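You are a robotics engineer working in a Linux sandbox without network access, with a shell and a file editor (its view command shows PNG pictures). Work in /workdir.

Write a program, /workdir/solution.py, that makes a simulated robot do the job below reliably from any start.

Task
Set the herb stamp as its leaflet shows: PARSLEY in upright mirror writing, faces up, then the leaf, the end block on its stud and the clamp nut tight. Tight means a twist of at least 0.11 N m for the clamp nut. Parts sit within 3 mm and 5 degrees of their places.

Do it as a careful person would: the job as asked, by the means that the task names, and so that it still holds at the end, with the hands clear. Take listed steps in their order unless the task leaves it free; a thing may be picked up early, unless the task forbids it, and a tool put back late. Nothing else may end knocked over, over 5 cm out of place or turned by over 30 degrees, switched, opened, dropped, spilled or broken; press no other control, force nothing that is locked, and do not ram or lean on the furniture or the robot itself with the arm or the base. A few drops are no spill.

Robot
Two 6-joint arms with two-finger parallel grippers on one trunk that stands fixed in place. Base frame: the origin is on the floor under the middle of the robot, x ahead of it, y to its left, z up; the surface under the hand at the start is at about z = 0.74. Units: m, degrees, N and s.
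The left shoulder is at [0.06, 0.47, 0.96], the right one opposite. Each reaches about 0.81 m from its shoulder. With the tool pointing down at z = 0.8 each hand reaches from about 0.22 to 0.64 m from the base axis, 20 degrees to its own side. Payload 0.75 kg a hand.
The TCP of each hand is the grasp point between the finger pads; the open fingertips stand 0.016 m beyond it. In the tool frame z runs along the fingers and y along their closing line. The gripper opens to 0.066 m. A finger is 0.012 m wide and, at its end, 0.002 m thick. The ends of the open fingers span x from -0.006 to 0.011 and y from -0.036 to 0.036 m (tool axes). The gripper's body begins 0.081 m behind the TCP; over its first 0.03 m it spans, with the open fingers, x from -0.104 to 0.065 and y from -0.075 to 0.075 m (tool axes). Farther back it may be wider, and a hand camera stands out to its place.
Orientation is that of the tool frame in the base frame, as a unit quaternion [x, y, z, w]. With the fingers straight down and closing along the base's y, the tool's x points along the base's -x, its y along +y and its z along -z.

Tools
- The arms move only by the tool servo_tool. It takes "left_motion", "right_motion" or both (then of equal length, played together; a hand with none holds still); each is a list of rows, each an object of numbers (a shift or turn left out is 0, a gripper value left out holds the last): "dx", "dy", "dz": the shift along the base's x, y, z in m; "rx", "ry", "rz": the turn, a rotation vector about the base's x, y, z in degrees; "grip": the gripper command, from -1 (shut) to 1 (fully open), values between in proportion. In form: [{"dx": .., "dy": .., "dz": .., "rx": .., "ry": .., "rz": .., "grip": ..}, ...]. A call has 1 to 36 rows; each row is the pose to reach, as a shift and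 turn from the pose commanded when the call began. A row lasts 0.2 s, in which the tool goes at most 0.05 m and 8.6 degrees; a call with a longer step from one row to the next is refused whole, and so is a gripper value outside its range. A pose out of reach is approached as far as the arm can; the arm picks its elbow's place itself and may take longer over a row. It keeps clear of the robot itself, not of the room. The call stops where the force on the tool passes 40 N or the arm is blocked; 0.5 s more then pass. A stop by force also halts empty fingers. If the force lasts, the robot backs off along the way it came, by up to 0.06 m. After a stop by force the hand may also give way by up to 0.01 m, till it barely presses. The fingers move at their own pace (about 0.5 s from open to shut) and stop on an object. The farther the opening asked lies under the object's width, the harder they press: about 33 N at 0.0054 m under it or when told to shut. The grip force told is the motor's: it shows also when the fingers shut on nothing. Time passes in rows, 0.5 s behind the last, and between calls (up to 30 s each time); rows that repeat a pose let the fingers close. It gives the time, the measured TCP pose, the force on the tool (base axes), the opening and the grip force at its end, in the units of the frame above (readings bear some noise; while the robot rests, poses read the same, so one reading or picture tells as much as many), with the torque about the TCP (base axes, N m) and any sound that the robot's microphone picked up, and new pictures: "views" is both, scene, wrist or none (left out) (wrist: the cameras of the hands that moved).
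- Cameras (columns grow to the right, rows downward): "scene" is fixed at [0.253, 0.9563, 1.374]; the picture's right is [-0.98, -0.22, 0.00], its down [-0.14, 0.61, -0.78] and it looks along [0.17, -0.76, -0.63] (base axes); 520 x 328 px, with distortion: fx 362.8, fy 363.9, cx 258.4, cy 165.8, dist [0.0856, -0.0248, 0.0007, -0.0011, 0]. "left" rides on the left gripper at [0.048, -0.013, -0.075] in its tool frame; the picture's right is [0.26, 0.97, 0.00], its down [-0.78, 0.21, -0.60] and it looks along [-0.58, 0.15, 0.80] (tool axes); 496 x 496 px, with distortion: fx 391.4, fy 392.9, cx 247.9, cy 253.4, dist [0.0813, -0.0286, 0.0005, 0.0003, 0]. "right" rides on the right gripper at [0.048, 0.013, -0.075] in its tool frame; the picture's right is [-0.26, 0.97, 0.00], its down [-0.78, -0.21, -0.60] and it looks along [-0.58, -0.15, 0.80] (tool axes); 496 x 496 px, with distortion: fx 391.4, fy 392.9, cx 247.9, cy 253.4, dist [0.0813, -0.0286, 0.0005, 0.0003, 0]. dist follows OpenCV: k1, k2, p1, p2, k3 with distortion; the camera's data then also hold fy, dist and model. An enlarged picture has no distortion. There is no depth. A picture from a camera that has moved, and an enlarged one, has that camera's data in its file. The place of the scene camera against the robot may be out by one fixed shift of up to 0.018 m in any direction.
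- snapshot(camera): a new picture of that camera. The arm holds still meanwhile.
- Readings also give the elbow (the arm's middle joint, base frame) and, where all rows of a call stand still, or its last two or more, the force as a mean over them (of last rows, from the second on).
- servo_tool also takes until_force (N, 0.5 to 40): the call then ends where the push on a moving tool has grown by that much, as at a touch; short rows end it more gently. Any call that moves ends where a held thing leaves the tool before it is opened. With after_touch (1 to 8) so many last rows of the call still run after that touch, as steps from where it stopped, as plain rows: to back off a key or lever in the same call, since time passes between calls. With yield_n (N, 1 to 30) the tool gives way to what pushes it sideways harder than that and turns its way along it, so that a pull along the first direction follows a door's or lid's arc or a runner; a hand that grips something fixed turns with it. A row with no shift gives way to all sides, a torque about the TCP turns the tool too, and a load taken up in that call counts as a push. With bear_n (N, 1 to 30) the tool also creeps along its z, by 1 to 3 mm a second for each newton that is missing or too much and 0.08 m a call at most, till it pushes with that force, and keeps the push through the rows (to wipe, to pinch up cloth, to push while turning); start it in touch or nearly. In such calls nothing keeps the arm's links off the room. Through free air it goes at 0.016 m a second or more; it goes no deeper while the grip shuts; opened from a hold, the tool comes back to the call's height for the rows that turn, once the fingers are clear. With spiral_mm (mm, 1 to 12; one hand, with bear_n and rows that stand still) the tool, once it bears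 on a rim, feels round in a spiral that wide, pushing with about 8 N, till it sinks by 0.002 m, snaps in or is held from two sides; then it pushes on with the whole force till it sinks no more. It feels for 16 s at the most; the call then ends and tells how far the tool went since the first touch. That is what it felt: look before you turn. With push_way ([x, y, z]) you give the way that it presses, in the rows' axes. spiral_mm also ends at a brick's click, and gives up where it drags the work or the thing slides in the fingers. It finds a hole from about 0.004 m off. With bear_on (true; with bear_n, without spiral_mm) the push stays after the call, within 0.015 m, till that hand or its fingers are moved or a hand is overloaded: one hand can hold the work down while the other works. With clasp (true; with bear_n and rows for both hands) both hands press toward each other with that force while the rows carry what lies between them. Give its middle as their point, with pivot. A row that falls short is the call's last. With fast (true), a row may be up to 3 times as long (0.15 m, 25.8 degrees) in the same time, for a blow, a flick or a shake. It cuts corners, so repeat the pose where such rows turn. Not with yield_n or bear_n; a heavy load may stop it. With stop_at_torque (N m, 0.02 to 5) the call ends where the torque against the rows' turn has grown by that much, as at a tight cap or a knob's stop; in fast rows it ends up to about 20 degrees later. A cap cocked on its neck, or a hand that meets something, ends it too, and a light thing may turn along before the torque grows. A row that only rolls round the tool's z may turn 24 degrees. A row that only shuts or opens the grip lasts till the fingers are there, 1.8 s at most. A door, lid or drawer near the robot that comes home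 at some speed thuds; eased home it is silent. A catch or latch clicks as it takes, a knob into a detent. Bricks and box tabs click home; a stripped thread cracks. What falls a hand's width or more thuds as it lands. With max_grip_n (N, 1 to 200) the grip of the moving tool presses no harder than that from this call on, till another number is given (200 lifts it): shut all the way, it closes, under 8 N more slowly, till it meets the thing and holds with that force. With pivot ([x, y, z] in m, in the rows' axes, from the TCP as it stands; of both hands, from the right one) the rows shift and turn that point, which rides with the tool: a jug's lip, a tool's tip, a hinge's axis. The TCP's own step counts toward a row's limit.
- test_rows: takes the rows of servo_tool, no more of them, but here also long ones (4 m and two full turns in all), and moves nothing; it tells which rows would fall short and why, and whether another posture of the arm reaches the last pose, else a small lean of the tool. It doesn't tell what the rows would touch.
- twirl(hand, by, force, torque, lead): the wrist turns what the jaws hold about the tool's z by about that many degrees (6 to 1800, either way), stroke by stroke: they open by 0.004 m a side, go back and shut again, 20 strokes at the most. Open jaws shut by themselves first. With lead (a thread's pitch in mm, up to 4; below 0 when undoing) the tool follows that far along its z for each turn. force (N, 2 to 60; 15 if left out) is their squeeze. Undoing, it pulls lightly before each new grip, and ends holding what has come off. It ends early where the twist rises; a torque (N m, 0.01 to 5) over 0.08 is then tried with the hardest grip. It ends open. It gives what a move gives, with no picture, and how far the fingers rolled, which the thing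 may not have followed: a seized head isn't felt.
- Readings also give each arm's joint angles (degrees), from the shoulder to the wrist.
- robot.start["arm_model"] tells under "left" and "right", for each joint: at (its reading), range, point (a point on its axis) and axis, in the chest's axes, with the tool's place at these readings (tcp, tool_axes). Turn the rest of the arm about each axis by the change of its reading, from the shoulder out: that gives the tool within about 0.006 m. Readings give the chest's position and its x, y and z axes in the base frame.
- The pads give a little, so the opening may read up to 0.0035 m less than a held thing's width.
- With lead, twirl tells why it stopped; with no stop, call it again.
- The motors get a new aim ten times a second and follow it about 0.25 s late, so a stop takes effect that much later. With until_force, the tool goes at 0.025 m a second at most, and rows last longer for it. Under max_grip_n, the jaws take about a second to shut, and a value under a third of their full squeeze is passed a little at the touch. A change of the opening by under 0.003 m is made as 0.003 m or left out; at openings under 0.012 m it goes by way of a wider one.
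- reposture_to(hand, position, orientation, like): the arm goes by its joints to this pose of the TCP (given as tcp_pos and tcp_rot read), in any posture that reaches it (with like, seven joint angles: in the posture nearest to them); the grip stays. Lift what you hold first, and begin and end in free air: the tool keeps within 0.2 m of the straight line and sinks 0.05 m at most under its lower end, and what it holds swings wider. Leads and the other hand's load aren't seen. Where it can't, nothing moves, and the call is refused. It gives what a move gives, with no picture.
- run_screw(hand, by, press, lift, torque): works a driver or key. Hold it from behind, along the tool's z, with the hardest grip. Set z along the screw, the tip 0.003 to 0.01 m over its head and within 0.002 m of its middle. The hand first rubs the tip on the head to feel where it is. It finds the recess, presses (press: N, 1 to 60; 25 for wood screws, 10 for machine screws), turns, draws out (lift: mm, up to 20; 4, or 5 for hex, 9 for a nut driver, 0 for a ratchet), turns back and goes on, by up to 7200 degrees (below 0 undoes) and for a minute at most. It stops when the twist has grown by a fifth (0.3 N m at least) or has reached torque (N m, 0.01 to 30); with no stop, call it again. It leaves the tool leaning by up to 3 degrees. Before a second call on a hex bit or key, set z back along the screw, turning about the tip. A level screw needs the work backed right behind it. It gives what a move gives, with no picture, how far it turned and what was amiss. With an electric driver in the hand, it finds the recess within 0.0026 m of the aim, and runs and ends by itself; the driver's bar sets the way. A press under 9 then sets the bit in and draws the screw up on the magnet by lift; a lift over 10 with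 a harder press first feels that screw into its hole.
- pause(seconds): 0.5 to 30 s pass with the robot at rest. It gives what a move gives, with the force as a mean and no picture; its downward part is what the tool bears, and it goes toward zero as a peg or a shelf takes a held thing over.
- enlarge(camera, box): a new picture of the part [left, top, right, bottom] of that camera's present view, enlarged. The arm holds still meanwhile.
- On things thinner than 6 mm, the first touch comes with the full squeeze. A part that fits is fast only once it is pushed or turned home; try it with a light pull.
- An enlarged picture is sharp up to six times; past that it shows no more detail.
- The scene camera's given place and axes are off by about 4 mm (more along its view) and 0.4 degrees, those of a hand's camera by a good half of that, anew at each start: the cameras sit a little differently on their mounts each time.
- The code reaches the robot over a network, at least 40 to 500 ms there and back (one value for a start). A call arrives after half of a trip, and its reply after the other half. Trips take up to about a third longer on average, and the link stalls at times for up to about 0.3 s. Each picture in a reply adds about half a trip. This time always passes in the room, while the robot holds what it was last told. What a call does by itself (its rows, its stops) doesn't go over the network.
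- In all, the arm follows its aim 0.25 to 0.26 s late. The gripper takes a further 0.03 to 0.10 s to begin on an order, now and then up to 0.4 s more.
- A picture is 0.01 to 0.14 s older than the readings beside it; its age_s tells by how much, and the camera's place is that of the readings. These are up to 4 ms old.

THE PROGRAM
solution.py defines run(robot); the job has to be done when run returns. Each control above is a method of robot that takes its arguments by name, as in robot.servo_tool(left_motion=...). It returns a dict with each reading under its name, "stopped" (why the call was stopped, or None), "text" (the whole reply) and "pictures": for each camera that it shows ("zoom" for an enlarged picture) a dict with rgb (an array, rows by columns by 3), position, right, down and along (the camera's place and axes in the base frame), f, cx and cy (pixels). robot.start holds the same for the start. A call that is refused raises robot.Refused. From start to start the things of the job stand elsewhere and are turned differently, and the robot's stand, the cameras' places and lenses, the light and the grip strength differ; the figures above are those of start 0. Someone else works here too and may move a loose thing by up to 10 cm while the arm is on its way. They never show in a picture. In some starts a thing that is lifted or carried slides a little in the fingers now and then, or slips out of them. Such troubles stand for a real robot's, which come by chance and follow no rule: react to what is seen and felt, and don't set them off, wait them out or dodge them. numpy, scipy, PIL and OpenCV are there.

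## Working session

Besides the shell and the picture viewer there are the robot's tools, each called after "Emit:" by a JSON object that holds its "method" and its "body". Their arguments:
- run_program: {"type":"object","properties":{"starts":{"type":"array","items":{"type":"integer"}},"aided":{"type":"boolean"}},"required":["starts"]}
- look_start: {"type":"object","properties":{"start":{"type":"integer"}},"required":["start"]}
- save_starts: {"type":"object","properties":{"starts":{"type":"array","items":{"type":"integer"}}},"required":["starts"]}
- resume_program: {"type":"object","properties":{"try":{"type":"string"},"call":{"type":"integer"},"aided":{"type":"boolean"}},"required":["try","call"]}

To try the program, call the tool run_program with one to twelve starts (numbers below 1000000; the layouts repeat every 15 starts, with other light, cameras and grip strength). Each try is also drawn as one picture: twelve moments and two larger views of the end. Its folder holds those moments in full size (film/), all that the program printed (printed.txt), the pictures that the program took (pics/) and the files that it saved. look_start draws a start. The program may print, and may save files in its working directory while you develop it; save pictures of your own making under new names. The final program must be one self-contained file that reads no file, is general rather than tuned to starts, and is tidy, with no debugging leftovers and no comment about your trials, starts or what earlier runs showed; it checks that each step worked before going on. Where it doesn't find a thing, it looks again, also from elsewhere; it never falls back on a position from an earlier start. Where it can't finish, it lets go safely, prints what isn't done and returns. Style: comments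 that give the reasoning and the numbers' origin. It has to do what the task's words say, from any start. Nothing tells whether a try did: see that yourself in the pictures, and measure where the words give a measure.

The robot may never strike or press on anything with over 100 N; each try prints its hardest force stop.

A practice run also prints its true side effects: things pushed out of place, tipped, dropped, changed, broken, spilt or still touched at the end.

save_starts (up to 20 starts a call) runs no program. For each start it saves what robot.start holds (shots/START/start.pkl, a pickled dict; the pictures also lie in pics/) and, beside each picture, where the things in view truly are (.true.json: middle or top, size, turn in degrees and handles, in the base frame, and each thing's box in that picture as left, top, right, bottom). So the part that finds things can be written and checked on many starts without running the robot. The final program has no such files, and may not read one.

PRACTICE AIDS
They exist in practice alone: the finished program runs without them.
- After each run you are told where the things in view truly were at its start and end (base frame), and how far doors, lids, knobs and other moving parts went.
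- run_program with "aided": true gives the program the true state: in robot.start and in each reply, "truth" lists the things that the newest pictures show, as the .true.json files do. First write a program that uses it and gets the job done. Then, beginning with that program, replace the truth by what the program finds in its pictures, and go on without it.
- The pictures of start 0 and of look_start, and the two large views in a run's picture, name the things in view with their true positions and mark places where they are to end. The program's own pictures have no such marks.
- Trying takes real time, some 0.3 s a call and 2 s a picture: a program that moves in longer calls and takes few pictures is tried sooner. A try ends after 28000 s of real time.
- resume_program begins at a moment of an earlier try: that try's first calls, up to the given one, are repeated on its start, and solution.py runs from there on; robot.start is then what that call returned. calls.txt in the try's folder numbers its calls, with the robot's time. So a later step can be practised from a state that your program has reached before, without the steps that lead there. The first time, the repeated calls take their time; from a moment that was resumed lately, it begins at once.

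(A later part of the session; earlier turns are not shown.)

```bash
cd /workdir; cat src/70_bench*
```

```text
# ---------------------------------------------------------------------------------------------
# What lies where on the table
# ---------------------------------------------------------------------------------------------

class Thing:
    """A thing and where it was last seen. level is the height that it stands on, and its doubt."""

    def __init__(self, shape, level=(TABLE, 0.5)):
        self.shape, self.name, self.level, self.pose = shape, shape.name, level, None
        # Its pose in the finished stamp, in the holder's axes, and how far it has stayed short of that.
        self.corners, self.seat, self.short = corners(shape.low, shape.high), None, 0.0
        # A fallen block's glyph can't be read, so it is followed as a bare block.
        self.model, self.lost, self.in_place = shape, True, False

    def seen_at(self, fit):
        self.model, self.lost, pose = fit.shape, False, fit.pose
        if isinstance(fit.shape, Nut):
            pose = frame(turn(swing(EZ, pose[:3, 2])), pose[:3, 3])
        self.pose = settled(fit.shape, pose)

    @property
    def upright(self):
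        return self.pose[2, 2] > 0.9

    @property
    def plumb(self):
        return self.pose[2, 2] > 0.99

    @property
    def middle(self):
        return middle_of(self.shape, self.pose)

    def box(self, margin=0.0):
        return apply(self.pose, corners(self.shape.low - margin, self.shape.high + margin))


class Floor:
    """Where the table is bare but for the known things: it is grey and has no sharp edges."""
    grid = Grid((200, -620), (880, 740), 0.5)

    def __init__(self, views, things):
        votes, voters = 0, 1e-6
        for view in views:
            hidden = np.zeros(self.grid.xy.shape[:2], np.float32)
            for thing in things:
                if view.shows(thing.box()).any():
                    paint(hidden, self.grid.cells(view.on_level(view.project(thing.box(7)), TABLE)), 1)
            light = view.map("light")
            marked = np.abs(blur(light, 1.0) - blur(light, 3.0)) > 0.035
            marked |= np.abs(view.map("r-g")) + np.abs(view.map("g-b")) > 0.3
            marked = cv2.dilate((marked * cv2.erode(view.clear, disc(8))).astype(np.float32), disc(4))
            bare = (self.grid.lay(view, marked, TABLE) < 0.2) | (hidden > 0)
            weight = cv2.erode(shown_on(view, self.grid, TABLE), disc(4)) * (1 - 0.99 * hidden)
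            votes, voters = votes + weight * bare, voters + weight
        # Smooth patches within a thing's outline are cut off from the table by that outline.
        bare = cv2.morphologyEx((votes / voters > 0.4).astype(np.uint8), cv2.MORPH_OPEN, disc(3))
        self.bare = np.zeros_like(bare)
        self.bare[tuple(max(blobs(bare), key=len).T[::-1])] = 1
        # Specks are streaks in the table's surface, or shadows.
        for pixels in blobs(1 - self.bare):
            if len(pixels) < 450 * self.grid.scale ** 2:
                self.bare[tuple(pixels.T[::-1])] = 1

    def heights(self, things):
        """How high each cell is built over. The board is the highest of the unnamed low things."""
        heights = (1 - self.bare.astype(np.float32)) * 14
        for thing in sorted(things, key=lambda thing: thing.box()[:, 2].max()):
            paint(heights, self.grid.cells(thing.box()), thing.box()[:, 2].max() - TABLE)
        return heights

    def room(self, things):
        """How far each cell is from anything on the table."""
        free = (self.heights(things) == 0).astype(np.uint8)
        return cv2.distanceTransform(free, cv2.DIST_L2, 5) / self.grid.scale


def settled(shape, pose):
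    """The pose, set level about its middle if the thing rests on a face, as it mostly does."""
    axis = np.argmax(np.abs(pose[2, :3]))
    tilt = swing(pose[:3, axis] * np.sign(pose[2, axis]), EZ)
    if np.linalg.norm(tilt) > 10:
        return pose
    middle = middle_of(shape, pose)
    return frame(turn(tilt), middle) @ shift(*-middle) @ pose


def colour_merit(view, shape, pose):
    """Whether the shape covers the right stuff. A fallen block must also have no glyph on top,
    and stand out from what it lies on, as the letter board's pockets are of its size and colour."""
    box = apply(pose, corners(shape.low + 3, shape.high - 3))
    shares = np.array(list(itertools.product((0.05, 1), repeat=4)))
    top = view.project(shares @ box[np.argsort(box[:, 2])[4:]] / shares.sum(1, keepdims=True) + 3 * EZ)
    stuff = view.map(shape.stuff)
    merit = ramp(sample(stuff, np.vstack([top, view.project(box)])).mean(), 0.15, 0.4)
    if shape is not BARE_BLOCK:
        return merit
    ring = view.project(apply(pose, corners(shape.low - 4, shape.high + 4)))
    ring = cv2.convexHull(ring.astype(np.float32))[:, 0]
    lighter = np.median(sample(view.map("light"), top)) - np.median(sample(view.map("light"), ring))
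    stands_out = max(ramp(sample(stuff, ring).mean(), 0.8, 0.5), ramp(lighter, 0.1, 0.3))
    return merit * stands_out * ramp(sample(view.map("red"), top).mean(), 0.2, 0.08)


def with_face_at_red_end(view, pose):
    """Of a lying block's two ends, the face is at the one that shows red, else at the hidden one."""
    def redness(pose):
        relief = Grid((-6, -8), (6, 8), 1.0).points(Block.body + Block.relief - 0.5).reshape(-1, 3)
        hidden = behind_box(relief, apply(inverse(pose), view.eye), Block.low, (*Block.high[:2], Block.body))
        return (sample(view.map("red"), view.project(apply(pose, relief[~hidden]))) - 0.1).sum()

    up = pose[2, :3]
    return max(pose, pose @ shift(z=Block.body / 2) @ frame(turn(180 * up)) @ shift(z=-Block.body / 2), key=redness)


def right_way_round(view, fit, screens=(), margin=0.0):
    """The holder, the end block, the leaf and the S look much the same when turned end for end.
    The fit is turned so if the evidence for that is greater by the margin."""
    if fit.shape.name not in ("holder", "end block", "leaf", "S"):
        return fit
    other = fit_shape(close_up(view, fit.shape, fit.pose), fit.shape, fit.pose @ frame(turn(180 * EZ)),
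                      (2, 2, 2, 1, 1, 2), reach=3.0, screens=screens)
    gain = sum(other.evidence[k] - fit.evidence[k] for k in (GLYPH, HOLE, STUD))
    if isinstance(fit.shape, Block):
        gain += 5 * (face_likeness(view, fit.shape, other.pose) - face_likeness(view, fit.shape, fit.pose))
    return other if gain > margin else fit


class Bench:
    """The things of the job, the look-alikes near them, and how to tell each in a view."""
    # The blocks on the letter board stand in pockets, about 8 mm above the table.
    in_pockets = ("T", "F", "V", "B")
    good_merit = 0.68

    def __init__(self):
        self.reader = FaceReader()
        self.blocks = {name: Thing(block, (TABLE + 8, 4.0) if name in self.in_pockets else (TABLE, 0.5))
                       for name, block in BLOCKS.items()}
        self.holder, self.end_block, self.nut = Thing(HOLDER), Thing(END_BLOCK), Thing(NUT)
        self.parts = [self.blocks[name] for name in (*"PARSLEY", "leaf")] + [self.end_block, self.nut]
        self.thumb_nuts, self.floor = [], None
        # Where each part belongs, in the holder's axes. The blocks close up from the far end.
        for k, block in enumerate(self.parts[:8]):
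            block.seat = shift(HOLDER.channel_x1 - (2 * k + 1) * Block.high[0], 0, HOLDER.floor)
        self.end_block.seat = shift(HOLDER.stud_x - END_BLOCK.hole_x, 0, HOLDER.floor)
        self.nut.seat = shift(HOLDER.stud_x, 0, HOLDER.floor + END_BLOCK.high[2])

    def known(self, *but):
        things = [*self.blocks.values(), self.holder, self.end_block, self.nut, *self.thumb_nuts]
        return [thing for thing in things if thing.pose is not None and thing not in but]

    def standing(self, view):
        if view.blocks is None:
            view.blocks = [fit for fit in self.reader.standing_blocks(view) if fit.merit > 0.88]
        return view.blocks

    def sightings(self, view, thing, near, radius, fallen):
        """Fits of what may be the thing within radius of near, each with a merit from 0 to 1."""
        shape, ups = thing.shape, [EZ]
        taken = [other.middle for other in self.thumb_nuts]
        if isinstance(shape, Block) and not fallen:
            return [fit for fit in self.standing(view) if fit.shape is shape]
        if shape is HOLDER and self.parts[0].in_place:
            return self.filled_holders(view)
        if isinstance(shape, Block):
            taken += [middle_of(fit.shape, fit.pose) for fit in self.standing(view)]
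            taken += [other.middle for other in self.known(thing, self.holder) if not other.lost]
            shape, ups = BARE_BLOCK, [EX, EY, -EZ]
        elif fallen:
            ups = [EY] if shape is END_BLOCK else []
        found = [self.examine(view, shape, pose) for up in ups
                 for pose in search(view, shape, resting(shape, up), near, radius, 5, taken)]
        return [fit for fit in found if fit.merit > self.good_merit]

    def filled_holders(self, view):
        """A holder with blocks in it no longer looks like one, but they tell where it is."""
        found = []
        for fit in self.standing(view):
            block = self.blocks[fit.shape.name]
            if block.in_place:
                pose = settled(HOLDER, fit.pose @ inverse(block.seat))
                found.append(track(view, HOLDER, pose, (6, 6, 3, 1, 1, 4), 8, self.screens(self.holder, pose)))
                found[-1].merit = found[-1].support * ramp(found[-1].seen, 0.1, 0.3)
        return found

    def examine(self, view, shape, pose):
        """Fits a shape that the search has proposed, and judges it."""
        patch, far = close_up(view, shape, pose), np.linalg.norm(pose[:3, 3] - view.eye)
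        slack = (0.1 * far,) * 3 + (2, 2, 10)
        fit = fit_shape(patch, shape, pose, slack, reach=5.0 + 2.0 * (far < 200))
        if fit.support > 0.4:
            fit = right_way_round(view, fit)
        # A thing of another size comes out at a wrong height, by a share of its distance.
        fit.raised = (middle_of(shape, fit.pose) - middle_of(shape, pose))[2] / far
        fit.merit = (fit.support * colour_merit(patch, shape, fit.pose) * ramp(fit.seen, 0.3, 0.55)
                     * ramp(fit.raised, 0.25, 0.12) * ramp(fit.raised, -0.09, -0.05))
        if shape is BARE_BLOCK and abs(pose[2, 2]) < 0.5:
            fit.pose = with_face_at_red_end(patch, fit.pose)
        elif shape is BARE_BLOCK:
            # A block seldom comes to stand on its glyph, and a lying one looks much like that.
            fit.merit *= 0.88
        return fit

    def find(self, thing, views, near, radius, postures=(False, True)):
        """Sets the thing's pose from the best sighting in the views, and tells if there was one."""
        for fallen in postures:
            groups = []
            for view in views:
                for fit in self.sightings(view, thing, near, radius, fallen):
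                    fit.view = view
                    group = next((g for g in groups if flat_distance(g[0].pose[:3, 3], fit.pose[:3, 3]) < 28), None)
                    groups.append([fit]) if group is None else group.append(fit)
            groups = [(self.weigh(thing, group), group) for group in groups]
            weight, group = max(groups, key=lambda pair: pair[0], default=(0, None))
            if weight > self.good_merit:
                self.note(thing, max(group, key=lambda fit: fit.merit * (1 + fit.seen)))
                return True
        return False

    def weigh(self, thing, group):
        weight = max(fit.merit for fit in group) + 0.03 * (len({fit.view for fit in group}) - 1)
        if thing is self.nut:
            # The thumb nuts are wider and taller, so they seem 3 to 9 % nearer than they are.
            weight -= 0.2 * ramp(np.median([fit.raised for fit in group]), 0.02, 0.08)
        return weight

    def note(self, thing, fit):
        thing.seen_at(fit)
        for part in self.parts:
            if part.in_place:
                part.pose = self.holder.pose @ part.seat

    def at_holder(self, thing, margin):
        """Whether some of the thing is over the holder, or within the margin of it."""
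        if thing is self.holder or thing.pose is None or self.holder.pose is None:
            return False
        spots = apply(inverse(self.holder.pose), np.vstack([thing.box(), thing.middle]))
        return (np.abs(spots[:, :2]) < HOLDER.high[:2] + margin).all(1).any()

    def screens(self, thing, holder_pose=None):
        """What may hide some of the holder, or of a thing close to it."""
        if thing is not self.holder and not self.at_holder(thing, 25):
            return []
        pose = self.holder.pose if holder_pose is None else holder_pose
        others = [part for part in self.parts if part is not thing and not part.lost and self.at_holder(part, 0)]
        return ([(part.shape, pose @ part.seat if part.in_place else part.pose) for part in others]
                + [(Wall(side), pose) for side in (1, -1) if thing is not self.holder])

    def follow(self, view, thing, radius, screens=()):
        """Brings the pose of a thing up to date that is expected within radius of where it was."""
        screens = [*screens, *self.screens(thing)]
        fit = track(view, thing.model, thing.pose, (radius, radius, radius / 2, 1, 1, radius / 2), radius, screens)
        if fit.support > 0.5 and not (thing is self.holder and self.parts[0].in_place):
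            fit = right_way_round(view, fit, screens, 0.15)
        if thing.model is BARE_BLOCK:
            # From close by, it may turn out to rest on another side than it seemed to.
            others = self.sightings(view, thing, thing.middle, radius + 8, True)
            fit = max([other for other in others if other.merit > fit.support + 0.1],
                      key=lambda other: other.merit, default=fit)
        if fit.borne_out:
            self.note(thing, fit)
            return True
        return self.find(thing, [view], thing.middle, 120)

    def error(self, view, part, radius, screens=()):
        """The part's pose in the axes of its seat, or None if the view doesn't show it there."""
        seat = self.holder.pose @ part.seat
        slack = (0.5, 0.5, 3, 0.5, 0.5, 0.5) if part is self.nut else (radius, radius, 0.3, 0.5, 0.5, 3)
        fit = track(view, part.shape, seat, slack, radius + 1, [*screens, *self.screens(part)])
        # In the row, little of a block's outline shows, but its glyph does.
        there = face_likeness(view, part.shape, fit.pose) > 0.7 if isinstance(part.shape, Block) else fit.borne_out
        return inverse(seat) @ fit.pose if there else None

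    def sits(self, view, part):
        """Whether the view shows the part in its place. The channel itself keeps a part's turn
        within 4 degrees, and the nut can be off only by its height. Along the row the picture
        may be 2.5 mm out, but the end block fits only if the gaps add up to under 3 mm."""
        if (error := self.error(view, part, 3)) is None:
            return False
        x, y, z = error[:3, 3]
        part.short = -x
        return -4.5 < x < 2.5 and max(abs(y), z) < 2.3 and abs(heading(error[:3, 0])) < 6

    def follow_row(self, view, radius, screens):
        """From over the channel the holder's ends are hidden, so its place along its length is
        taken from the last block in sight. Tells whether that block is there."""
        for block in self.parts[7::-1]:
            edges = block.in_place and seen_edges(view, block.shape, block.pose, 1.0, screens)[0]
            if block.in_place and (edges[:, 9] == GLYPH).sum() > 35:
                if (error := self.error(view, block, radius, screens)) is None:
                    return False
                gaps = max(block.short - self.parts[0].short, 0)
                self.note(self.holder, Fit(HOLDER, self.holder.pose @ shift(x=error[0, 3] + gaps)))
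                break
        return True

    def over_stud(self, nut):
        place = apply(inverse(self.holder.pose), nut.pose[:3, 3])
        return flat_distance(place, nut.seat[:3, 3]) < 8 and HOLDER.rim < place[2] < HOLDER.stud_top + 1

    def on_stud(self, nut):
        return self.over_stud(nut) and nut.plumb

    def stray(self, due):
        """A part, other than the one that is due, that lies in the holder or so close to it that
        the fingers would meet it. Those that were set last come out first."""
        return next((part for part in self.parts[::-1]
                     if part is not due and not part.in_place and self.at_holder(part, 8)), None)

    def note_thumb_nut(self, pose):
        self.thumb_nuts.append(Thing(THUMB_NUT))
        self.thumb_nuts[-1].seen_at(Fit(THUMB_NUT, shift(*pose[:2, 3], TABLE)))
```

```bash
cd /workdir; cat src/80_plan*
```

```text
# ---------------------------------------------------------------------------------------------
# Planning: how to take a thing, and where to bring it. Costs are rough, in millimetres of way.
# ---------------------------------------------------------------------------------------------

# With the fingers straight down, an arm works well between these distances from its shoulder.
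NEAR, FAR = 280.0, 560.0
# By test_rows, the robot keeps the gripper's middle (120 mm behind the TCP) this far ahead of its
# stand. Things are best not put down within 25 mm of that.
STAND = 240.0
FRONT = STAND + 25
# The middle of the table in front of the robot, and a radius that takes in all that it can reach.
MIDDLE, WHOLE = np.array([520.0, 100.0, TABLE]), 650.0
# The point between the pads that goes over a thing's middle. It lies toward the pads' far edge,
# so that they don't stand out beyond a block, on the side where its neighbour will be.
PAD = np.array([0.5, 0.0, 10.0])
# The gripper's underside, from the task and the scene camera: its rail and its motor housing,
# and the camera, whose middle is 13 mm to one side.
BODY = np.array([*itertools.product((-30, 30), range(-75, 76, 15), (-81,)),
                 *itertools.product(range(-112, -59, 13), (-25, -12, 0, 12, 25), (-88,))], float)
CAMERA = np.array([*itertools.product((32, 48, 65), (-13, 0, 13), (-76, -90))], float)
FINGER = np.array([tip + length * back for length in (0, 8, 16, 28, 45, 70)
                   for tip, back in ((TIP_FAR, BACK_FAR * (1, 4, 1)), (TIP_OUTER, BACK_NEAR))])


def leaning(position, yaw, lean):
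    """The tool leant about its closing line; above 0 the fingers point where the camera looks."""
    return tool(position, yaw, turn(EZ * yaw) @ (0, -lean, 0))


def beyond_reach(hand, xy, margin=0.0):
    """How far the points lie outside the ring in which the hand works well."""
    out = np.linalg.norm(xy - hand.shoulder[:2], axis=-1)
    return (np.maximum(out - FAR + margin, 0) + np.maximum(NEAR + margin - out, 0)
            + np.maximum(FRONT + margin - xy[..., 0], 0))


def awkwardness(hand, xy, yaw, margin=0.0):
    """How far a holder that lies so is from where the hand can fill it."""
    along = np.stack([np.cos(np.radians(yaw)), np.sin(np.radians(yaw))], -1)
    total = 0
    for x in (HOLDER.stud_x, 0, HOLDER.channel_x1):
        out = xy + x * along - hand.shoulder[:2]
        roll = np.abs(wrap(yaw - np.degrees(np.arctan2(out[..., 1], out[..., 0]))))
        total = np.maximum(total, beyond_reach(hand, xy + x * along, margin)
                           + 3 * np.maximum(roll - JOINT_HIGH[5] + 12 + margin / 2, 0))
    return total


class Grasp:
    """A way to take a thing. The closing line is level, and skew to the faces by some degrees,
    by which the thing turns as the fingers shut. It may be shifted along the thing, or fall
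    short of its middle. The fingertips stay above the ground."""

    def __init__(self, thing, ground, hand, face, skew, lean, along, short):
        yaw, self.width = face
        self.hand, self.skew, self.lean, self.along = hand, skew, lean, along
        self.opening = min(self.width + 18 + 0.3 * abs(skew), FULL_OPENING)
        heights = thing.box()[:, 2]
        # A tall thing is taken by its upper 18 mm, a low one as deep as the table allows.
        depth = max(heights.max() - 18, heights.min() + (5.0 if thing.shape is END_BLOCK else 2.5), ground + 3)
        poses = []
        for T in (leaning((0, 0, 0), yaw + skew, lean), leaning((0, 0, 0), yaw, lean)):
            T[:2, 3] = (thing.middle + along * thing.pose[:3, 0] - apply(T, PAD + short * EZ))[:2]
            T[2, 3] = depth - apply(T, [TIP_FAR, TIP_NEAR])[:, 2].min()
            poses.append(T)
        self.approach, self.hold = inverse(thing.pose) @ poses[0], inverse(poses[1]) @ thing.pose
        self.cost = 1.5 * abs(lean) + 3.0 * abs(skew) + 15 * short

    def pose(self, thing):
        return thing.pose @ self.approach


class Planner:
    def __init__(self, bench, hands):
        self.bench, self.hands = bench, hands
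        # Spots that seemed free and were not, and the tool's poses in grasps that failed.
        self.taken, self.failed = [], []

    @staticmethod
    def lookouts(near, radius, height, hands):
        """A few hands and poses at that height, whose views cover the table round a point."""
        cells = Grid((260, -480), (800, 660), 0.05).points(TABLE + 15).reshape(-1, 3)
        cells = cells[np.linalg.norm((cells - near)[:, :2], axis=1) < radius]
        cells = cells[np.min([np.linalg.norm((cells - hand.shoulder)[:, :2], axis=1) for hand in hands], 0) < 745]
        choices, covers = [], []
        for hand in hands:
            clear = cv2.erode(hand.clear_of_fingers(FULL_OPENING), disc(25), borderValue=0)
            for bearing, out, roll, lean in itertools.product(range(-90, 91, 10), range(240, 600, 50),
                                                              range(-50, 51, 25), (-20, -5, 10)):
                T = leaning(hand.shoulder * (1, 1, 0) + turn(EZ * bearing) @ (out, 0, height), bearing + roll, lean)
                if 240 < T[0, 3] < 600 and flat_distance(T[:3, 3], near) < radius + 250 and hand.spare(T) > 3:
                    view = View(None, hand.f, hand.centre, T @ hand.mount, clear)
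                    far = np.linalg.norm(cells - view.eye, axis=1)
                    choices.append((hand, T))
                    covers.append(view.shows(cells) & (far < 430) & (view.eye[2] - cells[:, 2] > 0.7 * far))
        covers, chosen = np.array(covers), []
        while choices and covers.sum(1).max() >= 8:
            best = covers.sum(1).argmax()
            chosen.append(choices[best])
            covers = covers & ~covers[best]
        # The right hand goes first, and each works from the middle toward its own side.
        return sorted(chosen, key=lambda pair: (pair[0].shoulder[1], pair[1][1, 3] * pair[0].shoulder[1]))

    def obstacles(self, *but):
        """How high the table is built over: with a margin of 2 mm, and with one of 12 mm."""
        heights = self.bench.floor.heights(self.bench.known(*but))
        return [cv2.dilate((heights > 0) * (TABLE + heights + above), disc(cells))
                for cells, above in ((1, 3), (6, 9))]

    def strain(self, hand, poses, opening, heights):
        """The cost of tight joints and of a gripper close to things; infinite if impossible."""
        spare = hand.spare(poses[0])
        if spare < 1.5 or (spare := min(hand.spare(T) for T in poses)) < 1.5:
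            return np.inf
        body, fingers = (np.vstack([apply(T, part) for T in poses]) for part in (
            np.vstack([BODY, CAMERA + hand.mount[1, 3] * EY]), np.vstack(on_both_fingers(FINGER, opening))))
        if body[:, 2].min() < TABLE + 8 or min(backed(T, 120)[0, 3] for T in poses) < STAND:
            return np.inf
        # The camera guides the fingers, but the body goes blind, so it needs the wider margin.
        grazed, hit, near = (np.maximum(sample(built, Floor.grid.cells(points)) - points[:, 2], 0) for points, built in
                             ((fingers, heights[0]), (body, heights[0]), (body, heights[1])))
        failures = sum(np.linalg.norm(T[:3, 3] - poses[0][:3, 3]) < 15 and
                       angle_between(T[:3, :3] @ (1, 0, 1), poses[0][:3, :3] @ (1, 0, 1)) < 12 for T in self.failed)
        return (8 * max(12 - spare, 0) + 40 * max(6 - spare, 0) + 15 * grazed.max() + 0.3 * grazed.sum()
                + 100 * hit.max() + 15 * near.max() + 100 * failures)

    def grasps(self, thing, hands, faces, skews=(0,), leans=(0,), alongs=(0,), shorts=(0,)):
        """The possible grasps, cheapest first. faces are pairs of the camera's yaw and the width."""
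        heights, found = self.obstacles(thing), []
        hands = [hand for hand in hands if flat_distance(hand.shoulder, thing.middle) < 770 + max(alongs)]
        ground = self.bench.holder.box()[:, 2].max() if self.bench.at_holder(thing, -6) else -np.inf
        for choices in itertools.product(hands, faces, skews, leans, alongs, shorts):
            grasp = Grasp(thing, ground, *choices)
            T = grasp.pose(thing)
            grasp.cost += self.strain(grasp.hand, [T, backed(T, 20), backed(T, 50), shift(z=LIFT) @ T],
                                      grasp.opening, heights)
            found.append(grasp)
        return sorted((grasp for grasp in found if grasp.cost < np.inf), key=lambda grasp: grasp.cost)

    @staticmethod
    def faces(thing, axes):
        """The yaws at which the fingers close along one of these axes of the thing."""
        if thing.shape is NUT:
            return [(yaw, 2 * NUT.radius) for yaw in range(0, 360, 15)]
        size = thing.shape.high - thing.shape.low
        return [(heading(thing.pose[:3, k]) + side, size[k]) for k in axes for side in (-90, 90)
                if abs(thing.pose[2, k]) < 0.5]

    def setting_grasp(self, thing, hand):
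        """The grasp in which a part can be set: straight down, the camera toward the P's end."""
        if not thing.plumb:
            return None
        faces = self.faces(thing, [1])[:None if thing.shape is NUT else 1]
        return next(iter(self.grasps(thing, [hand], faces)), None)

    def spots(self, thing, setter, keep_off):
        """Places on the table where the thing may be put down for the setter, and their costs."""
        cells = Floor.grid.xy[::8, ::8].reshape(-1, 2)
        room = self.bench.floor.room(self.bench.known(thing))[::8, ::8].ravel()
        for point in (*keep_off, *self.taken, *(T[:2, 3] for T in self.failed)):
            room = np.minimum(room, np.linalg.norm(cells - point, axis=1) - HOLDER.half_width)
        room = room - np.linalg.norm((thing.shape.high - thing.shape.low)[:2]) / 2
        # The table is known to be there only between the things that lie on it.
        span = [other.middle[1] for other in self.bench.known()]
        good = (room > 10) & (cells[:, 0] > FRONT) & (cells[:, 1] > min(span) - 60) & (cells[:, 1] < max(span) - 20)
        cost = (6 * beyond_reach(setter, cells, 15) + 4 * np.maximum(35 - room, 0)
                + 0.3 * np.linalg.norm(cells - thing.middle[:2], axis=1))
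        return cells[good], cost[good]

    @staticmethod
    def rightings(thing, grasp):
        """Turns about the closing line that stand the thing up, and their costs. The last few
        degrees can be left out: a block tips over only from 31 degrees on."""
        if thing.upright:
            return [(0, 0)]
        up = grasp.hold[:3, 2]
        level = turn(EY * -grasp.lean) @ up
        if abs(level[2]) > 0.7:
            needed = (-90, 90)
        else:
            needed = (heading((-level[2], -level[0])),)
        return [(angle - np.sign(angle) * short, 4 * short) for angle in needed for short in (0, 6, 12)]

    def ferrying(self, thing, setter, keep_off=(), held=None):
        """The grasp and the tool's last pose that best bring a thing upright to the setter, or
        else lay it so that it can be stood up next. held is a grasp that it is in already."""
        faces, leans = self.faces(thing, (0, 1)), range(-45, 56, 5)
        skews = (0,) if thing.shape is NUT else (0, -9, 9, -18, 18)
        grasps = [held] if held else (
            self.grasps(thing, self.hands, faces, skews, leans)
            or self.grasps(thing, self.hands, faces, range(-30, 31, 5), (45, 48, 51, 54, 57), shorts=(0, 3, 6)))
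        spots = self.spots(thing, setter, keep_off)
        for turns in (self.rightings, lambda *_: [(0, 0)]):
            ways = [(grasp.cost + extra + 30 * (grasp.hand is not setter), grasp, grasp.lean + angle)
                    for grasp in grasps for angle, extra in turns(thing, grasp) if -46 < grasp.lean + angle < 58]
            best = (np.inf, None, None)
            for way in sorted(ways, key=lambda way: way[0])[:24]:
                best = self.placing(thing, setter, *way, *spots, best)
            if best[1]:
                break
        return best[1:]

    def placing(self, thing, setter, base, grasp, lean, cells, costs, best):
        """Improves on the best (cost, grasp, last pose) by putting the thing down at that lean."""
        hand, heights = grasp.hand, self.obstacles(thing)
        start = shift(z=LIFT) @ grasp.pose(thing)
        within = np.linalg.norm(cells - hand.shoulder[:2], axis=1) < 590 + HAND * np.sin(np.radians(abs(lean)))
        # All of the best spots are tried, and ever fewer of the worse ones.
        order = np.flatnonzero(within)[np.argsort(costs[within])]
        ranks = np.unique(np.geomspace(1, len(order) + 1, 90, endpoint=False).astype(int))[:len(order)]
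        for k, yaw in itertools.product(order[ranks - 1], range(0, 360, 20)):
            cost = base + costs[k] + 0.1 * abs(wrap(yaw - yaw_of(start)))
            if cost >= best[0]:
                continue
            end = standing_at(thing.shape, leaning((0, 0, 0), yaw, lean) @ grasp.hold, cells[k])
            T, bearing = end @ inverse(grasp.hold), setter.bearing(cells[k])
            if end[2, 2] < 0.7:
                # A lying block is easiest to stand up when its face is toward the shoulder.
                cost += abs(wrap(heading(-end[:3, 2]) - bearing))
            elif thing.shape is not NUT:
                cost += 200 * (abs(wrap(heading(end[:3, 0]) - bearing)) > 140)
            cost += self.strain(hand, [T, backed(T, 25), backed(T, HOVER), shift(z=LIFT) @ T], grasp.opening, heights)
            if cost < best[0] and hand.passable(start, shift(z=LIFT) @ T):
                best = (cost, grasp, T)
        return best

    def dragging(self, setter):
        """The best grasp and path to bring the holder toward where the setter can fill it, and
        the parts that lie in the way."""
        holder = self.bench.holder
        xy, yaw = holder.pose[:2, 3], heading(holder.pose[:3, 0])
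        steps = np.arange(-320, 321, 16.0)
        moves = np.array(list(itertools.product(steps, steps, range(-60, 61, 12))))
        # A move has to bring the holder all the way, or else a good deal closer.
        left = awkwardness(setter, xy + moves[:, :2], yaw + moves[:, 2], 15)
        cost = np.linalg.norm(moves * (1, 1, 1.5), axis=1) + 10 * left + 200 * (left > 10)
        cost[left > max(awkwardness(setter, xy, yaw) - 30, 10)] = np.inf
        moves, cost = moves[np.argsort(cost)[:4000]], np.sort(cost)[:4000]
        # Points along the holder's middle line, for each move and each stage of it.
        stages = np.r_[xy, yaw] + moves[:, None] * np.linspace(0, 1, 13)[:, None]
        along = np.stack([np.cos(np.radians(stages[..., 2])), np.sin(np.radians(stages[..., 2]))], -1)
        swept = stages[:, :, None, :2] + np.linspace(-90, 90, 10)[:, None] * along[:, :, None]
        loose = [part for part in self.bench.parts if part.pose is not None and not part.in_place]
        room = self.bench.floor.room(self.bench.known(holder, *self.bench.parts))
        lack = np.maximum(HOLDER.half_width + 8 - sample(room, Floor.grid.cells(swept)), 0)
        cost = cost + 60 * (lack.max((1, 2)) - lack[0, 0].max()) + 10 * lack[:, -1].max(1)
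        blocking = []
        for part in loose:
            gaps = np.linalg.norm(swept[..., None, :] - np.vstack([part.box()[::2, :2], part.middle[:2]]), axis=-1).min((2, 3))
            blocking.append(gaps.min(1) < np.minimum(HOLDER.half_width + 10, gaps[:, 0] - 1))
            cost = cost + 160 * blocking[-1]
        grasps = self.grasps(holder, self.hands, self.faces(holder, [1]), (0,), range(-20, 51, 10),
                             (-55, -25, 0, 30, 60, 88))
        heights, best = self.obstacles(holder, *self.bench.parts), (np.inf, None, None, None)
        for k in np.argsort(cost)[:1500]:
            path = [frame(turn(EZ * stage[2]), (*stage[:2], holder.pose[2, 3])) for stage in stages[k]]
            sideways = abs(unit(moves[k, :2]) @ holder.pose[:2, 1]) + abs(moves[k, 2]) / 60
            for grasp in grasps[:40]:
                # Taken far from its middle and pulled sideways, the holder prises the fingers open.
                total = cost[k] + grasp.cost + (0.2 + 1.5 * sideways) * abs(grasp.along)
                if total < best[0] and grasp.hand.spare(path[-1] @ inverse(grasp.hold)) > 1.5:
                    tools = [pose @ inverse(grasp.hold) for pose in path[::3]]
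                    total += self.strain(grasp.hand, tools + [backed(tools[-1], 55)], grasp.width, heights)
                    if total < best[0] and grasp.hand.passable(*tools):
                        best = (total, grasp, path, [part for part, blocks in zip(loose, blocking) if blocks[k]])
        return best


def standing_at(shape, pose, xy, level=TABLE):
    """The pose, shifted so that the shape's middle is over xy and its lowest corner at that level."""
    low = apply(pose, corners(shape.low, shape.high))[:, 2].min()
    return shift(*(xy - middle_of(shape, pose)[:2]), level - low) @ pose
```

```bash
cd /workdir; cat src/90_job*
```

```text
# ---------------------------------------------------------------------------------------------
# Looking about, and handling things
# ---------------------------------------------------------------------------------------------

class Worker:
    def __init__(self, robot):
        self.hands = [Hand(robot, side) for side in ("left", "right")]
        self.bench, self.calibration = Bench(), Calibration(self.hands)
        self.planner = Planner(self.bench, self.hands)

    def park(self, hand):
        """Takes the hand out of the other's way and out of its sight."""
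        place = tool((260, np.sign(hand.shoulder[1]) * 600, HIGH), 0)
        if np.linalg.norm(hand.pose[:3, 3] - place[:3, 3]) > 40:
            hand.travel(place)

    def travel(self, hand, target, opening=None):
        for other in self.hands:
            if other is not hand:
                self.park(other)
        hand.travel(target, opening)

    def look_over(self, near, radius, height, hands=None):
        """Pictures that together show the table within radius of that point."""
        shots = []
        for hand, pose in self.planner.lookouts(near, radius, height, hands or self.hands):
            self.travel(hand, pose, FULL_OPENING)
            shots.append((hand, hand.shoot()))
        return shots

    def calibrate(self, shots):
        for hand, shot in shots:
            view = hand.develop(shot)
            for fit in self.bench.standing(view):
                self.calibration.add(view, fit, self.bench.blocks[fit.shape.name])
        if shots and self.calibration.sightings:
            self.calibration.solve()

    def more_landmarks(self, hand):
        """A hand that has seen too few blocks to know its tilt also looks at the nearest ones."""
        places = sorted(self.calibration.places.values(), key=lambda place: flat_distance(place, hand.shoulder))
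        if not places or np.diag(hand.offset_doubt)[3:5].max() < 0.9 ** 2:
            return []
        return self.look_over(np.mean(places[:4], axis=0), 190, HIGH, [hand])

    def survey(self, height):
        """Finds everything on the table. The first time, it also calibrates cameras and arms."""
        bench, shots = self.bench, self.look_over(MIDDLE, WHOLE, height)
        if bench.floor is None:
            for hand in self.hands:
                hand.calibrate_camera([shot for taker, shot in shots if taker is hand])
            self.calibrate(shots)
            for hand in self.hands:
                self.calibrate(self.more_landmarks(hand))
        views = [hand.develop(shot) for hand, shot in shots]
        for name in bench.in_pockets:
            bench.find(bench.blocks[name], views, MIDDLE, WHOLE, (False,))
        loose = [thing for thing in (bench.holder, *bench.parts) if not thing.in_place]
        # All that stands is found first, so that none of it is taken for something fallen.
        for fallen in (False, True):
            # Fallen blocks look alike, so one that was seen lying keeps its name while it lies there.
            loose = [thing for thing in loose if not (fallen and thing.pose is not None and not thing.upright
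                                                      and bench.find(thing, views, thing.middle, 30, (True,)))]
            loose = [thing for thing in loose if not bench.find(thing, views, MIDDLE, WHOLE, (fallen,))]
            for thing in loose:
                thing.lost = True
        bench.floor = Floor(views, bench.known())

    def seek(self, thing):
        """Looks for a thing round where it was, and then all over the table."""
        print("Looking for the", thing.name)
        if thing.pose is not None:
            for radius, height in ((130, HIGH - 25), (200, HIGH)):
                views = [hand.develop(shot) for hand, shot in self.look_over(thing.middle, radius, height)]
                if self.bench.find(thing, views, thing.middle, radius):
                    return
        for height in (HIGH - 25, HIGH + 15):
            self.survey(height)
            if not thing.lost:
                return
        raise Defeat(f"the {thing.name} is nowhere to be seen")

    def watch(self, hand, thing, radius, view=None):
        """Looks at the thing from where the hand is."""
        view = view or hand.look()
        if not self.bench.follow(view, thing, radius, hand.screens):
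            thing.lost = True
            raise Trouble(f"the {thing.name} is not where it was")

    def watch_again(self, hand, thing, radius, view=None):
        """The same, for a move that was planned on the thing's being within radius of its place."""
        before = thing.pose
        self.watch(hand, thing, radius, view)
        if np.linalg.norm(apply(before, thing.corners) - thing.box(), axis=1).max() > 2 * radius:
            raise Trouble(f"the {thing.name} lies otherwise than it seemed to")

    def take(self, thing, grasp):
        hand = grasp.hand
        self.planner.failed.append(grasp.pose(thing))
        self.travel(hand, backed(grasp.pose(thing), HOVER), grasp.opening)
        self.watch_again(hand, thing, 12)
        hand.go(backed(grasp.pose(thing), 30), grasp.pose(thing), pace=12)
        self.watch_again(hand, thing, 5)
        hand.close_in(grasp.pose(thing), (6 if thing.shape is HOLDER else 1.6, 2.5, 2.0))
        hand.shut()
        give = grasp.width - hand.opening
        if not -3.0 < give < 3.8:
            raise Trouble(f"the fingers missed the {thing.name}")
        if isinstance(thing.shape, Block):
            hand.give = give
        # Across its flutes, the clamp nut is up to 0.9 mm narrower; a thumb nut is 2 mm wider than it.
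        if thing.shape is NUT and give < hand.give - 0.7 and not self.bench.at_holder(thing, 8):
            self.bench.note_thumb_nut(thing.pose)
            thing.lost = True
            raise Trouble("that was a thumb nut")
        self.planner.failed.pop()
        # The fingers have turned the thing square and pushed it into the middle.
        place = apply(inverse(hand.pose), thing.pose[:3, 3]) * (1, 0, 1) + grasp.hold[:3, 3] * EY
        hand.held, hand.hold, hand.grasp = thing, frame(grasp.hold[:3, :3], place), grasp

    def look_at_held(self, hand):
        """Measures how the thing sits in the fingers, where it may have slid by some millimetres.
        If the picture doesn't tell, the last measure stands."""
        thing, view = hand.held, hand.look()
        if hand.empty:
            raise Trouble(f"the {thing.name} has slipped out")
        axes = np.kron(np.eye(2), hand.pose[:3, :3])
        slack = axes @ np.diag(np.square([4, 0.7, 4, 0.7, 5, 0.7])) @ axes.T
        fit = track(view, thing.model, hand.pose @ hand.hold, slack, 8)
        if fit.borne_out:
            hand.hold = inverse(hand.pose) @ fit.pose
        return view

    def let_go(self, hand):
        """The arm is first aimed at where it is, so that it doesn't spring on as the fingers open."""
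        hand.move(hand.pose)
        thing, hand.held = hand.held, None
        thing.pose = settled(thing.shape, hand.pose @ hand.hold)
        hand.back_off(hand.grasp.opening)

    def put_down(self, hand, place):
        thing, planned = hand.held, place @ inverse(hand.hold)
        self.travel(hand, hand.raised(planned))
        self.look_at_held(hand)
        place = standing_at(thing.shape, planned @ hand.hold, middle_of(thing.shape, place)[:2])
        # The arm's height is known to within 8 mm. The lowest thing that can be in the way is 12 mm high.
        hand.go(shift(z=-3) @ place @ inverse(hand.hold), pace=10)
        if (hand.pose @ hand.hold)[2, 3] - place[2, 3] > 10:
            self.planner.taken.append(place[:2, 3])
            raise Trouble(f"something lies where the {thing.name} was to go")
        self.let_go(hand)
        if thing.model is BARE_BLOCK:
            # Only now can its glyph be read, and that from above.
            thing.lost = True
        else:
            self.watch(hand, thing, 8)


# ---------------------------------------------------------------------------------------------
# The job
# ---------------------------------------------------------------------------------------------

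class Job(Worker):
    # The nut's strokes use the last joint's range, but for 10 degrees at each end.
    stroke_end = JOINT_HIGH[5] - 10
    # The twist aimed at, about half of what makes the fingers slip, and the least that will do:
    # the task's 0.11 N m and the reading's noise.
    full_twist, least_twist = 0.22, 0.15

    def __init__(self, robot):
        super().__init__(robot)
        self.setter, self.checked = None, False

    def awkward(self, hand):
        return awkwardness(hand, self.bench.holder.pose[:2, 3], heading(self.bench.holder.pose[:3, 0]))

    def choose_setter(self):
        """The hand that does the setting is the one for which the least has to be moved."""
        def toil(hand):
            drag = self.planner.dragging(hand)[0] if self.awkward(hand) > 0 else 0
            return 0.4 * drag + 100 * sum(beyond_reach(hand, part.middle[:2]) > 25 for part in self.bench.parts)
        self.setter = min(self.hands, key=toil)

    def ferry(self, thing, keep_off=()):
        """Brings a part to a free spot, upright and turned so that the setter can take it."""
        grasp, end = self.planner.ferrying(thing, self.setter, keep_off)
        if grasp is None:
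            raise Defeat(f"the {thing.name} is out of reach")
        self.take(thing, grasp)
        self.put_down(grasp.hand, end @ grasp.hold)

    def bring_holder(self):
        """The holder is too heavy to lift at arm's length, so it is drawn over the table."""
        holder, (_, grasp, path, in_the_way) = self.bench.holder, self.planner.dragging(self.setter)
        if grasp is None:
            raise Defeat("the holder is out of reach")
        for part in in_the_way:
            self.ferry(part, [apply(pose, (x, 0, 0))[:2] for pose in path for x in range(-100, 101, 20)])
        self.take(holder, grasp)
        hand, rise = grasp.hand, shift(z=holder.pose[2, 3] - path[0][2, 3] + 0.5)
        self.checked = False
        hand.go(*[rise @ pose @ inverse(hand.hold) for pose in path[2::2]], pace=10)
        self.let_go(hand)
        self.watch(hand, holder, 12)

    def inspect(self):
        """Looks over the stamp. A part that isn't seen in its place is looked at from elsewhere."""
        hand, bench, views = self.setter, self.bench, []
        # The nut on its stud hides the end block, and keeps it where it was seen before.
        doubtful = [part for part in bench.parts if part.in_place
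                    and not (part is bench.end_block and bench.over_stud(bench.nut))]
        for x, radius in ((-55, 12), (-100, 5), (20, 5)):
            lookout = bench.holder.pose @ tool((x, 0, 105), 0)
            if hand.spare(lookout) > 1.5:
                self.travel(hand, lookout, FULL_OPENING)
                views.append(hand.look())
                self.watch(hand, bench.holder, radius, views[-1])
                doubtful = [part for part in doubtful if not bench.sits(views[-1], part)]
                if not doubtful:
                    break
        self.checked = True
        if doubtful:
            # Whatever was set after it has to come out again.
            for part in bench.parts[bench.parts.index(doubtful[0]):]:
                part.in_place = False
            for part in doubtful:
                part.lost = not any(bench.follow(view, part, 8) for view in views)
            raise Trouble(f"the {doubtful[0].name} is not in its place")

    # --- Putting parts in. Poses are the held part's, in the holder's axes. ---

    def hold_at(self, *places, **options):
        hand = self.setter
        hand.go(*[self.bench.holder.pose @ place @ inverse(hand.hold) for place in places], **options)
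        return self.held_at()

    def held_at(self):
        return (inverse(self.bench.holder.pose) @ self.setter.pose @ self.setter.hold)[:3, 3]

    def watch_holder(self, radius):
        """Part and holder are measured in the same picture, so the arm's errors drop out."""
        hand, bench = self.setter, self.bench
        view = self.look_at_held(hand)
        self.watch_again(hand, bench.holder, radius, view)
        if isinstance(hand.held.shape, Block) and not bench.follow_row(view, radius, hand.screens):
            raise Trouble("the row is not where it was")

    def line_up(self, place, tolerance):
        """Carries the held part over the holder and lowers it to that pose."""
        hand, holder = self.setter, self.bench.holder
        self.travel(hand, hand.raised(holder.pose @ place @ inverse(hand.hold)))
        self.watch_holder(8)
        if angle_between(hand.hold[:3, 2], -EZ) > (6 if hand.held.shape is NUT else 14):
            raise Trouble(f"the {hand.held.name} has turned in the fingers")
        self.hold_at(place, pace=12)
        self.watch_holder(3)
        hand.close_in(holder.pose @ place @ inverse(hand.hold), tolerance)

    def set_block(self, block):
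        """The channel leaves 0.4 mm a side, less than the arm is sure of. So the block goes in
        aslant: its low edge first, then sideways against the wall, then upright. That is done
        7 mm short of its place; it is then slid up against the row."""
        def place(x, y, z, roll=0):
            return block.seat @ frame(turn(EX * roll), (x, y, z))

        depth = HOLDER.rim - HOLDER.floor
        self.line_up(place(-7, 1.8, depth + 4, 9), (2.5, 1.2, 2.0))
        for sweep in (2.0, 4.0):
            self.hold_at(place(-7, 1.8, depth + 2, 9), place(-7, 1.8, depth - 1.8, 9), pace=3, touching=True)
            self.hold_at(place(-7, -sweep, depth - 2.5, 9), place(-7, -sweep, 3, 4), place(-7, 0, 0.5),
                         pace=2, touching=True)
            self.look_at_held(self.setter)
            if self.held_at()[2] < HOLDER.floor + depth / 2:
                break
        else:
            raise Trouble(f"the {block.name} stays on the rim")
        # Across its own line the arm pushes with only 0.35 N per mm, and a wall's rub holds the
        # block back. So it is wagged, and aimed ever farther till it has closed up the row.
        short = np.inf
        for beyond in (2, 4, 7, 11, 15):
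            wag = [place(beyond, y, 2) for y in (1, -1, 0)]
            before, short = short, block.seat[0, 3] - self.hold_at(*wag, pace=2, touching=True)[0]
            if short < 0.2 or before - 0.3 < short < 1:
                break
        # A pressed row is a spring, which would throw the block over as the fingers open.
        self.hold_at(*[place(0, y, 0.5) for y in (0.7, -0.7, 0)], pace=2, touching=True)

    def set_on_stud(self, part):
        """The hole leaves under a millimetre. If the part lands on the stud's top, it is rubbed
        round on it in growing circles, pressed by the arm's springiness, till it sinks."""
        entry = shift(*part.seat[:2, 3], HOLDER.stud_top)
        self.line_up(shift(z=3) @ entry, (0.8, 0.8, 2.0))
        pressed = shift(z=-4.5) @ entry
        for radius in (0, 1.0, 1.6, 2.4, 3.2):
            circle = [shift(*turn(EZ * angle) @ (radius, 0, 0)) @ pressed for angle in range(0, 361, 45) if radius]
            miss = self.hold_at(*circle, pressed, pace=0.9 if radius else 2, touching=True) - entry[:3, 3]
            # The nut sinks 3 mm before its thread begins.
            if miss[2] < -1.8:
                return
            pressed = shift(*np.clip(-miss[:2], -2.5, 2.5)) @ pressed
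        raise Trouble(f"the {part.name} doesn't go on the stud")

    def set_end_block(self, part):
        """It is let down till the fingertips meet the rim; the stud guides it the rest of the way."""
        self.set_on_stud(part)
        for twists in ((0,), (2, -2, 0), (4, -4, 0)):
            places = [shift(z=2.5) @ part.seat @ frame(turn(EZ * twist)) for twist in twists]
            if self.hold_at(*places, pace=3, touching=True)[2] < HOLDER.rim - 1:
                return
        # The row may be too long, so its last block is set and pushed up once more.
        self.bench.blocks["leaf"].in_place = False
        raise Trouble("the end block stays on the rim")

    def set_part(self, part, grasp):
        hand = self.setter
        self.take(part, grasp)
        self.checked = False
        if part.shape is NUT:
            # It is round, so it can go on with the camera looking along the holder.
            hand.hold[:3, :3] = DOWN
            self.set_on_stud(part)
            # The rubbing has left the joints strained, and the hand would creep up or down.
            hand.go(shift(z=-1) @ hand.pose)
            part.pose, hand.held = shift(*apply(hand.pose, hand.hold[:3, 3])), None
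            self.tighten()
            return
        (self.set_end_block if part.shape is END_BLOCK else self.set_block)(part)
        self.let_go(hand)
        part.in_place = True

    # --- The nut ---

    def grip_nut(self):
        """Takes the nut on its stud in line with the last joint, the fingertips 5 mm over the end block."""
        hand, nut = self.setter, self.bench.nut
        self.watch(hand, nut, 5)
        if not self.bench.on_stud(nut):
            raise Trouble("the clamp nut is off its stud")
        height = (self.bench.holder.pose @ nut.seat)[2, 3] + 5 + TIP_NEAR[2]
        target = tool((*nut.pose[:2, 3], height), yaw_of(hand.pose)) @ shift(x=-1)
        hand.close_in(target, (1.3, 2.0, 1.8))
        hand.shut()
        if hand.opening < 2 * NUT.radius - 5:
            raise Trouble("the fingers missed the clamp nut")

    def tighten(self):
        """Runs the nut down, which takes 6.4 turns. The fingers open only a little between the
        strokes, so that they pass the leaf."""
        hand, nut, opening, idle = self.setter, self.bench.nut, 2 * NUT.radius + 12, []
        for _ in range(16):
            # A stroke brings it down by 1.1 mm, and its height is seen to about 2 mm. Near its seat
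            # the stop is set finer, as a weak grip slips round the flutes at 0.15 N m.
            near_seat = (inverse(self.bench.holder.pose @ nut.seat) @ nut.pose)[2, 3] < 3.5
            if not hand.roll(self.stroke_end, sink=2.0, stop_at_torque=0.1 if near_seat else 0.15):
                idle.append(hand.twist)
            elif not near_seat:
                # It binds before it is down, so it is undone by that stroke.
                hand.roll(-self.stroke_end, sink=-2.0)
            elif self.twist_home(np.median(idle or [0.06])):
                hand.back_off(opening)
                nut.in_place = True
                return
            hand.grip(opening)
            hand.roll(-self.stroke_end, sink=-2.0)
            self.grip_nut()
        raise Trouble("the clamp nut doesn't come tight")

    def twist_home(self, idle):
        """After a stop the wrist turns back a little, so the last twist is made in small steps and
        measured. idle is the reading that the joint's own friction gives."""
        hand, twists = self.setter, [0.0]
        for _ in range(24):
            roll = hand.backward(hand.command)[5] + 1.5
            if roll > JOINT_HIGH[5] or hand.roll(roll) or hand.empty:
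                return False
            twists.append(hand.twist - idle)
            # Two readings are averaged, as one may be off by 0.04 N m.
            most = np.convolve(twists, (0.5, 0.5), "valid").max()
            if most > self.full_twist or twists[-1] > self.full_twist + 0.08:
                break
        print(f"The clamp nut took a twist of {most:.2f} N m")
        return most > self.least_twist

    def tighten_again(self):
        hand = self.setter
        self.travel(hand, backed(tool(self.bench.nut.middle, heading(self.bench.holder.pose[:3, 0])), HOVER),
                    2 * NUT.radius + 12)
        self.watch(hand, self.bench.nut, 8)
        hand.go(tool(self.bench.nut.middle + 14 * EZ, yaw_of(hand.pose)), pace=12)
        self.checked = False
        self.grip_nut()
        self.tighten()

    # --- The whole ---

    def step(self):
        """Does the next thing that is to be done, and tells whether there was any."""
        bench = self.bench
        lost = next((thing for thing in (bench.holder, *bench.parts) if thing.lost), None)
        part = next((part for part in bench.parts if not part.in_place), None)
        if lost:
            self.seek(lost)
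        elif self.setter is None:
            self.choose_setter()
        elif self.awkward(self.setter) > (10 if part is bench.parts[0] else 30):
            self.bring_holder()
        elif not self.checked:
            self.inspect()
        elif part is None:
            return False
        elif bench.on_stud(bench.nut):
            if part is not bench.nut:
                raise Defeat(f"the nut is on, but the {part.name} is not in its place")
            self.tighten_again()
        elif stray := bench.stray(part):
            self.ferry(stray)
        elif (grasp := self.planner.setting_grasp(part, self.setter)) and grasp.cost < 150:
            self.set_part(part, grasp)
        else:
            self.ferry(part)
        return True

    def recover(self):
        """Empties the hands and takes them up from the table."""
        self.checked = False
        for hand in self.hands:
            thing = hand.held
            if thing and hand.empty:
                thing.pose, thing.lost, hand.held = hand.pose @ hand.hold, True, None
            elif thing is self.bench.holder:
                self.let_go(hand)
                thing.lost = True
            elif thing:
                end = self.planner.ferrying(thing, self.setter, held=hand.grasp)[1]
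                self.put_down(hand, thing.pose if end is None else end @ hand.grasp.hold)
            if apply(hand.pose, TIP_FAR)[2] < CARRY - 15:
                hand.back_off(min(max(hand.opening, 24) + 14, FULL_OPENING))

    def work(self):
        """Without mishaps the job takes about 35 steps."""
        troubles = 0
        for _ in range(100):
            try:
                if troubles:
                    self.recover()
                if self.bench.floor is None:
                    self.survey(HIGH)
                elif not self.step():
                    return
                troubles = 0
            except Trouble as trouble:
                print("Trouble:", trouble)
                troubles += 1
                if troubles > 7 or sum(hand.bumps for hand in self.hands) > 4:
                    raise Defeat(str(trouble)) from trouble
        raise Defeat("too much went wrong")

    def withdraw(self):
        for _ in range(3):
            try:
                self.recover()
                for hand in self.hands:
                    self.park(hand)
                return
            except Trouble as trouble:
                print("Trouble:", trouble)


def run(robot):
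    job = Job(robot)
    try:
        job.work()
        print("The stamp is set and the clamp nut is tight.")
    except Defeat as defeat:
        print(f"Not done, as {defeat}. Still to be set:",
              ", ".join(part.name for part in job.bench.parts if not part.in_place))
    job.withdraw()
```

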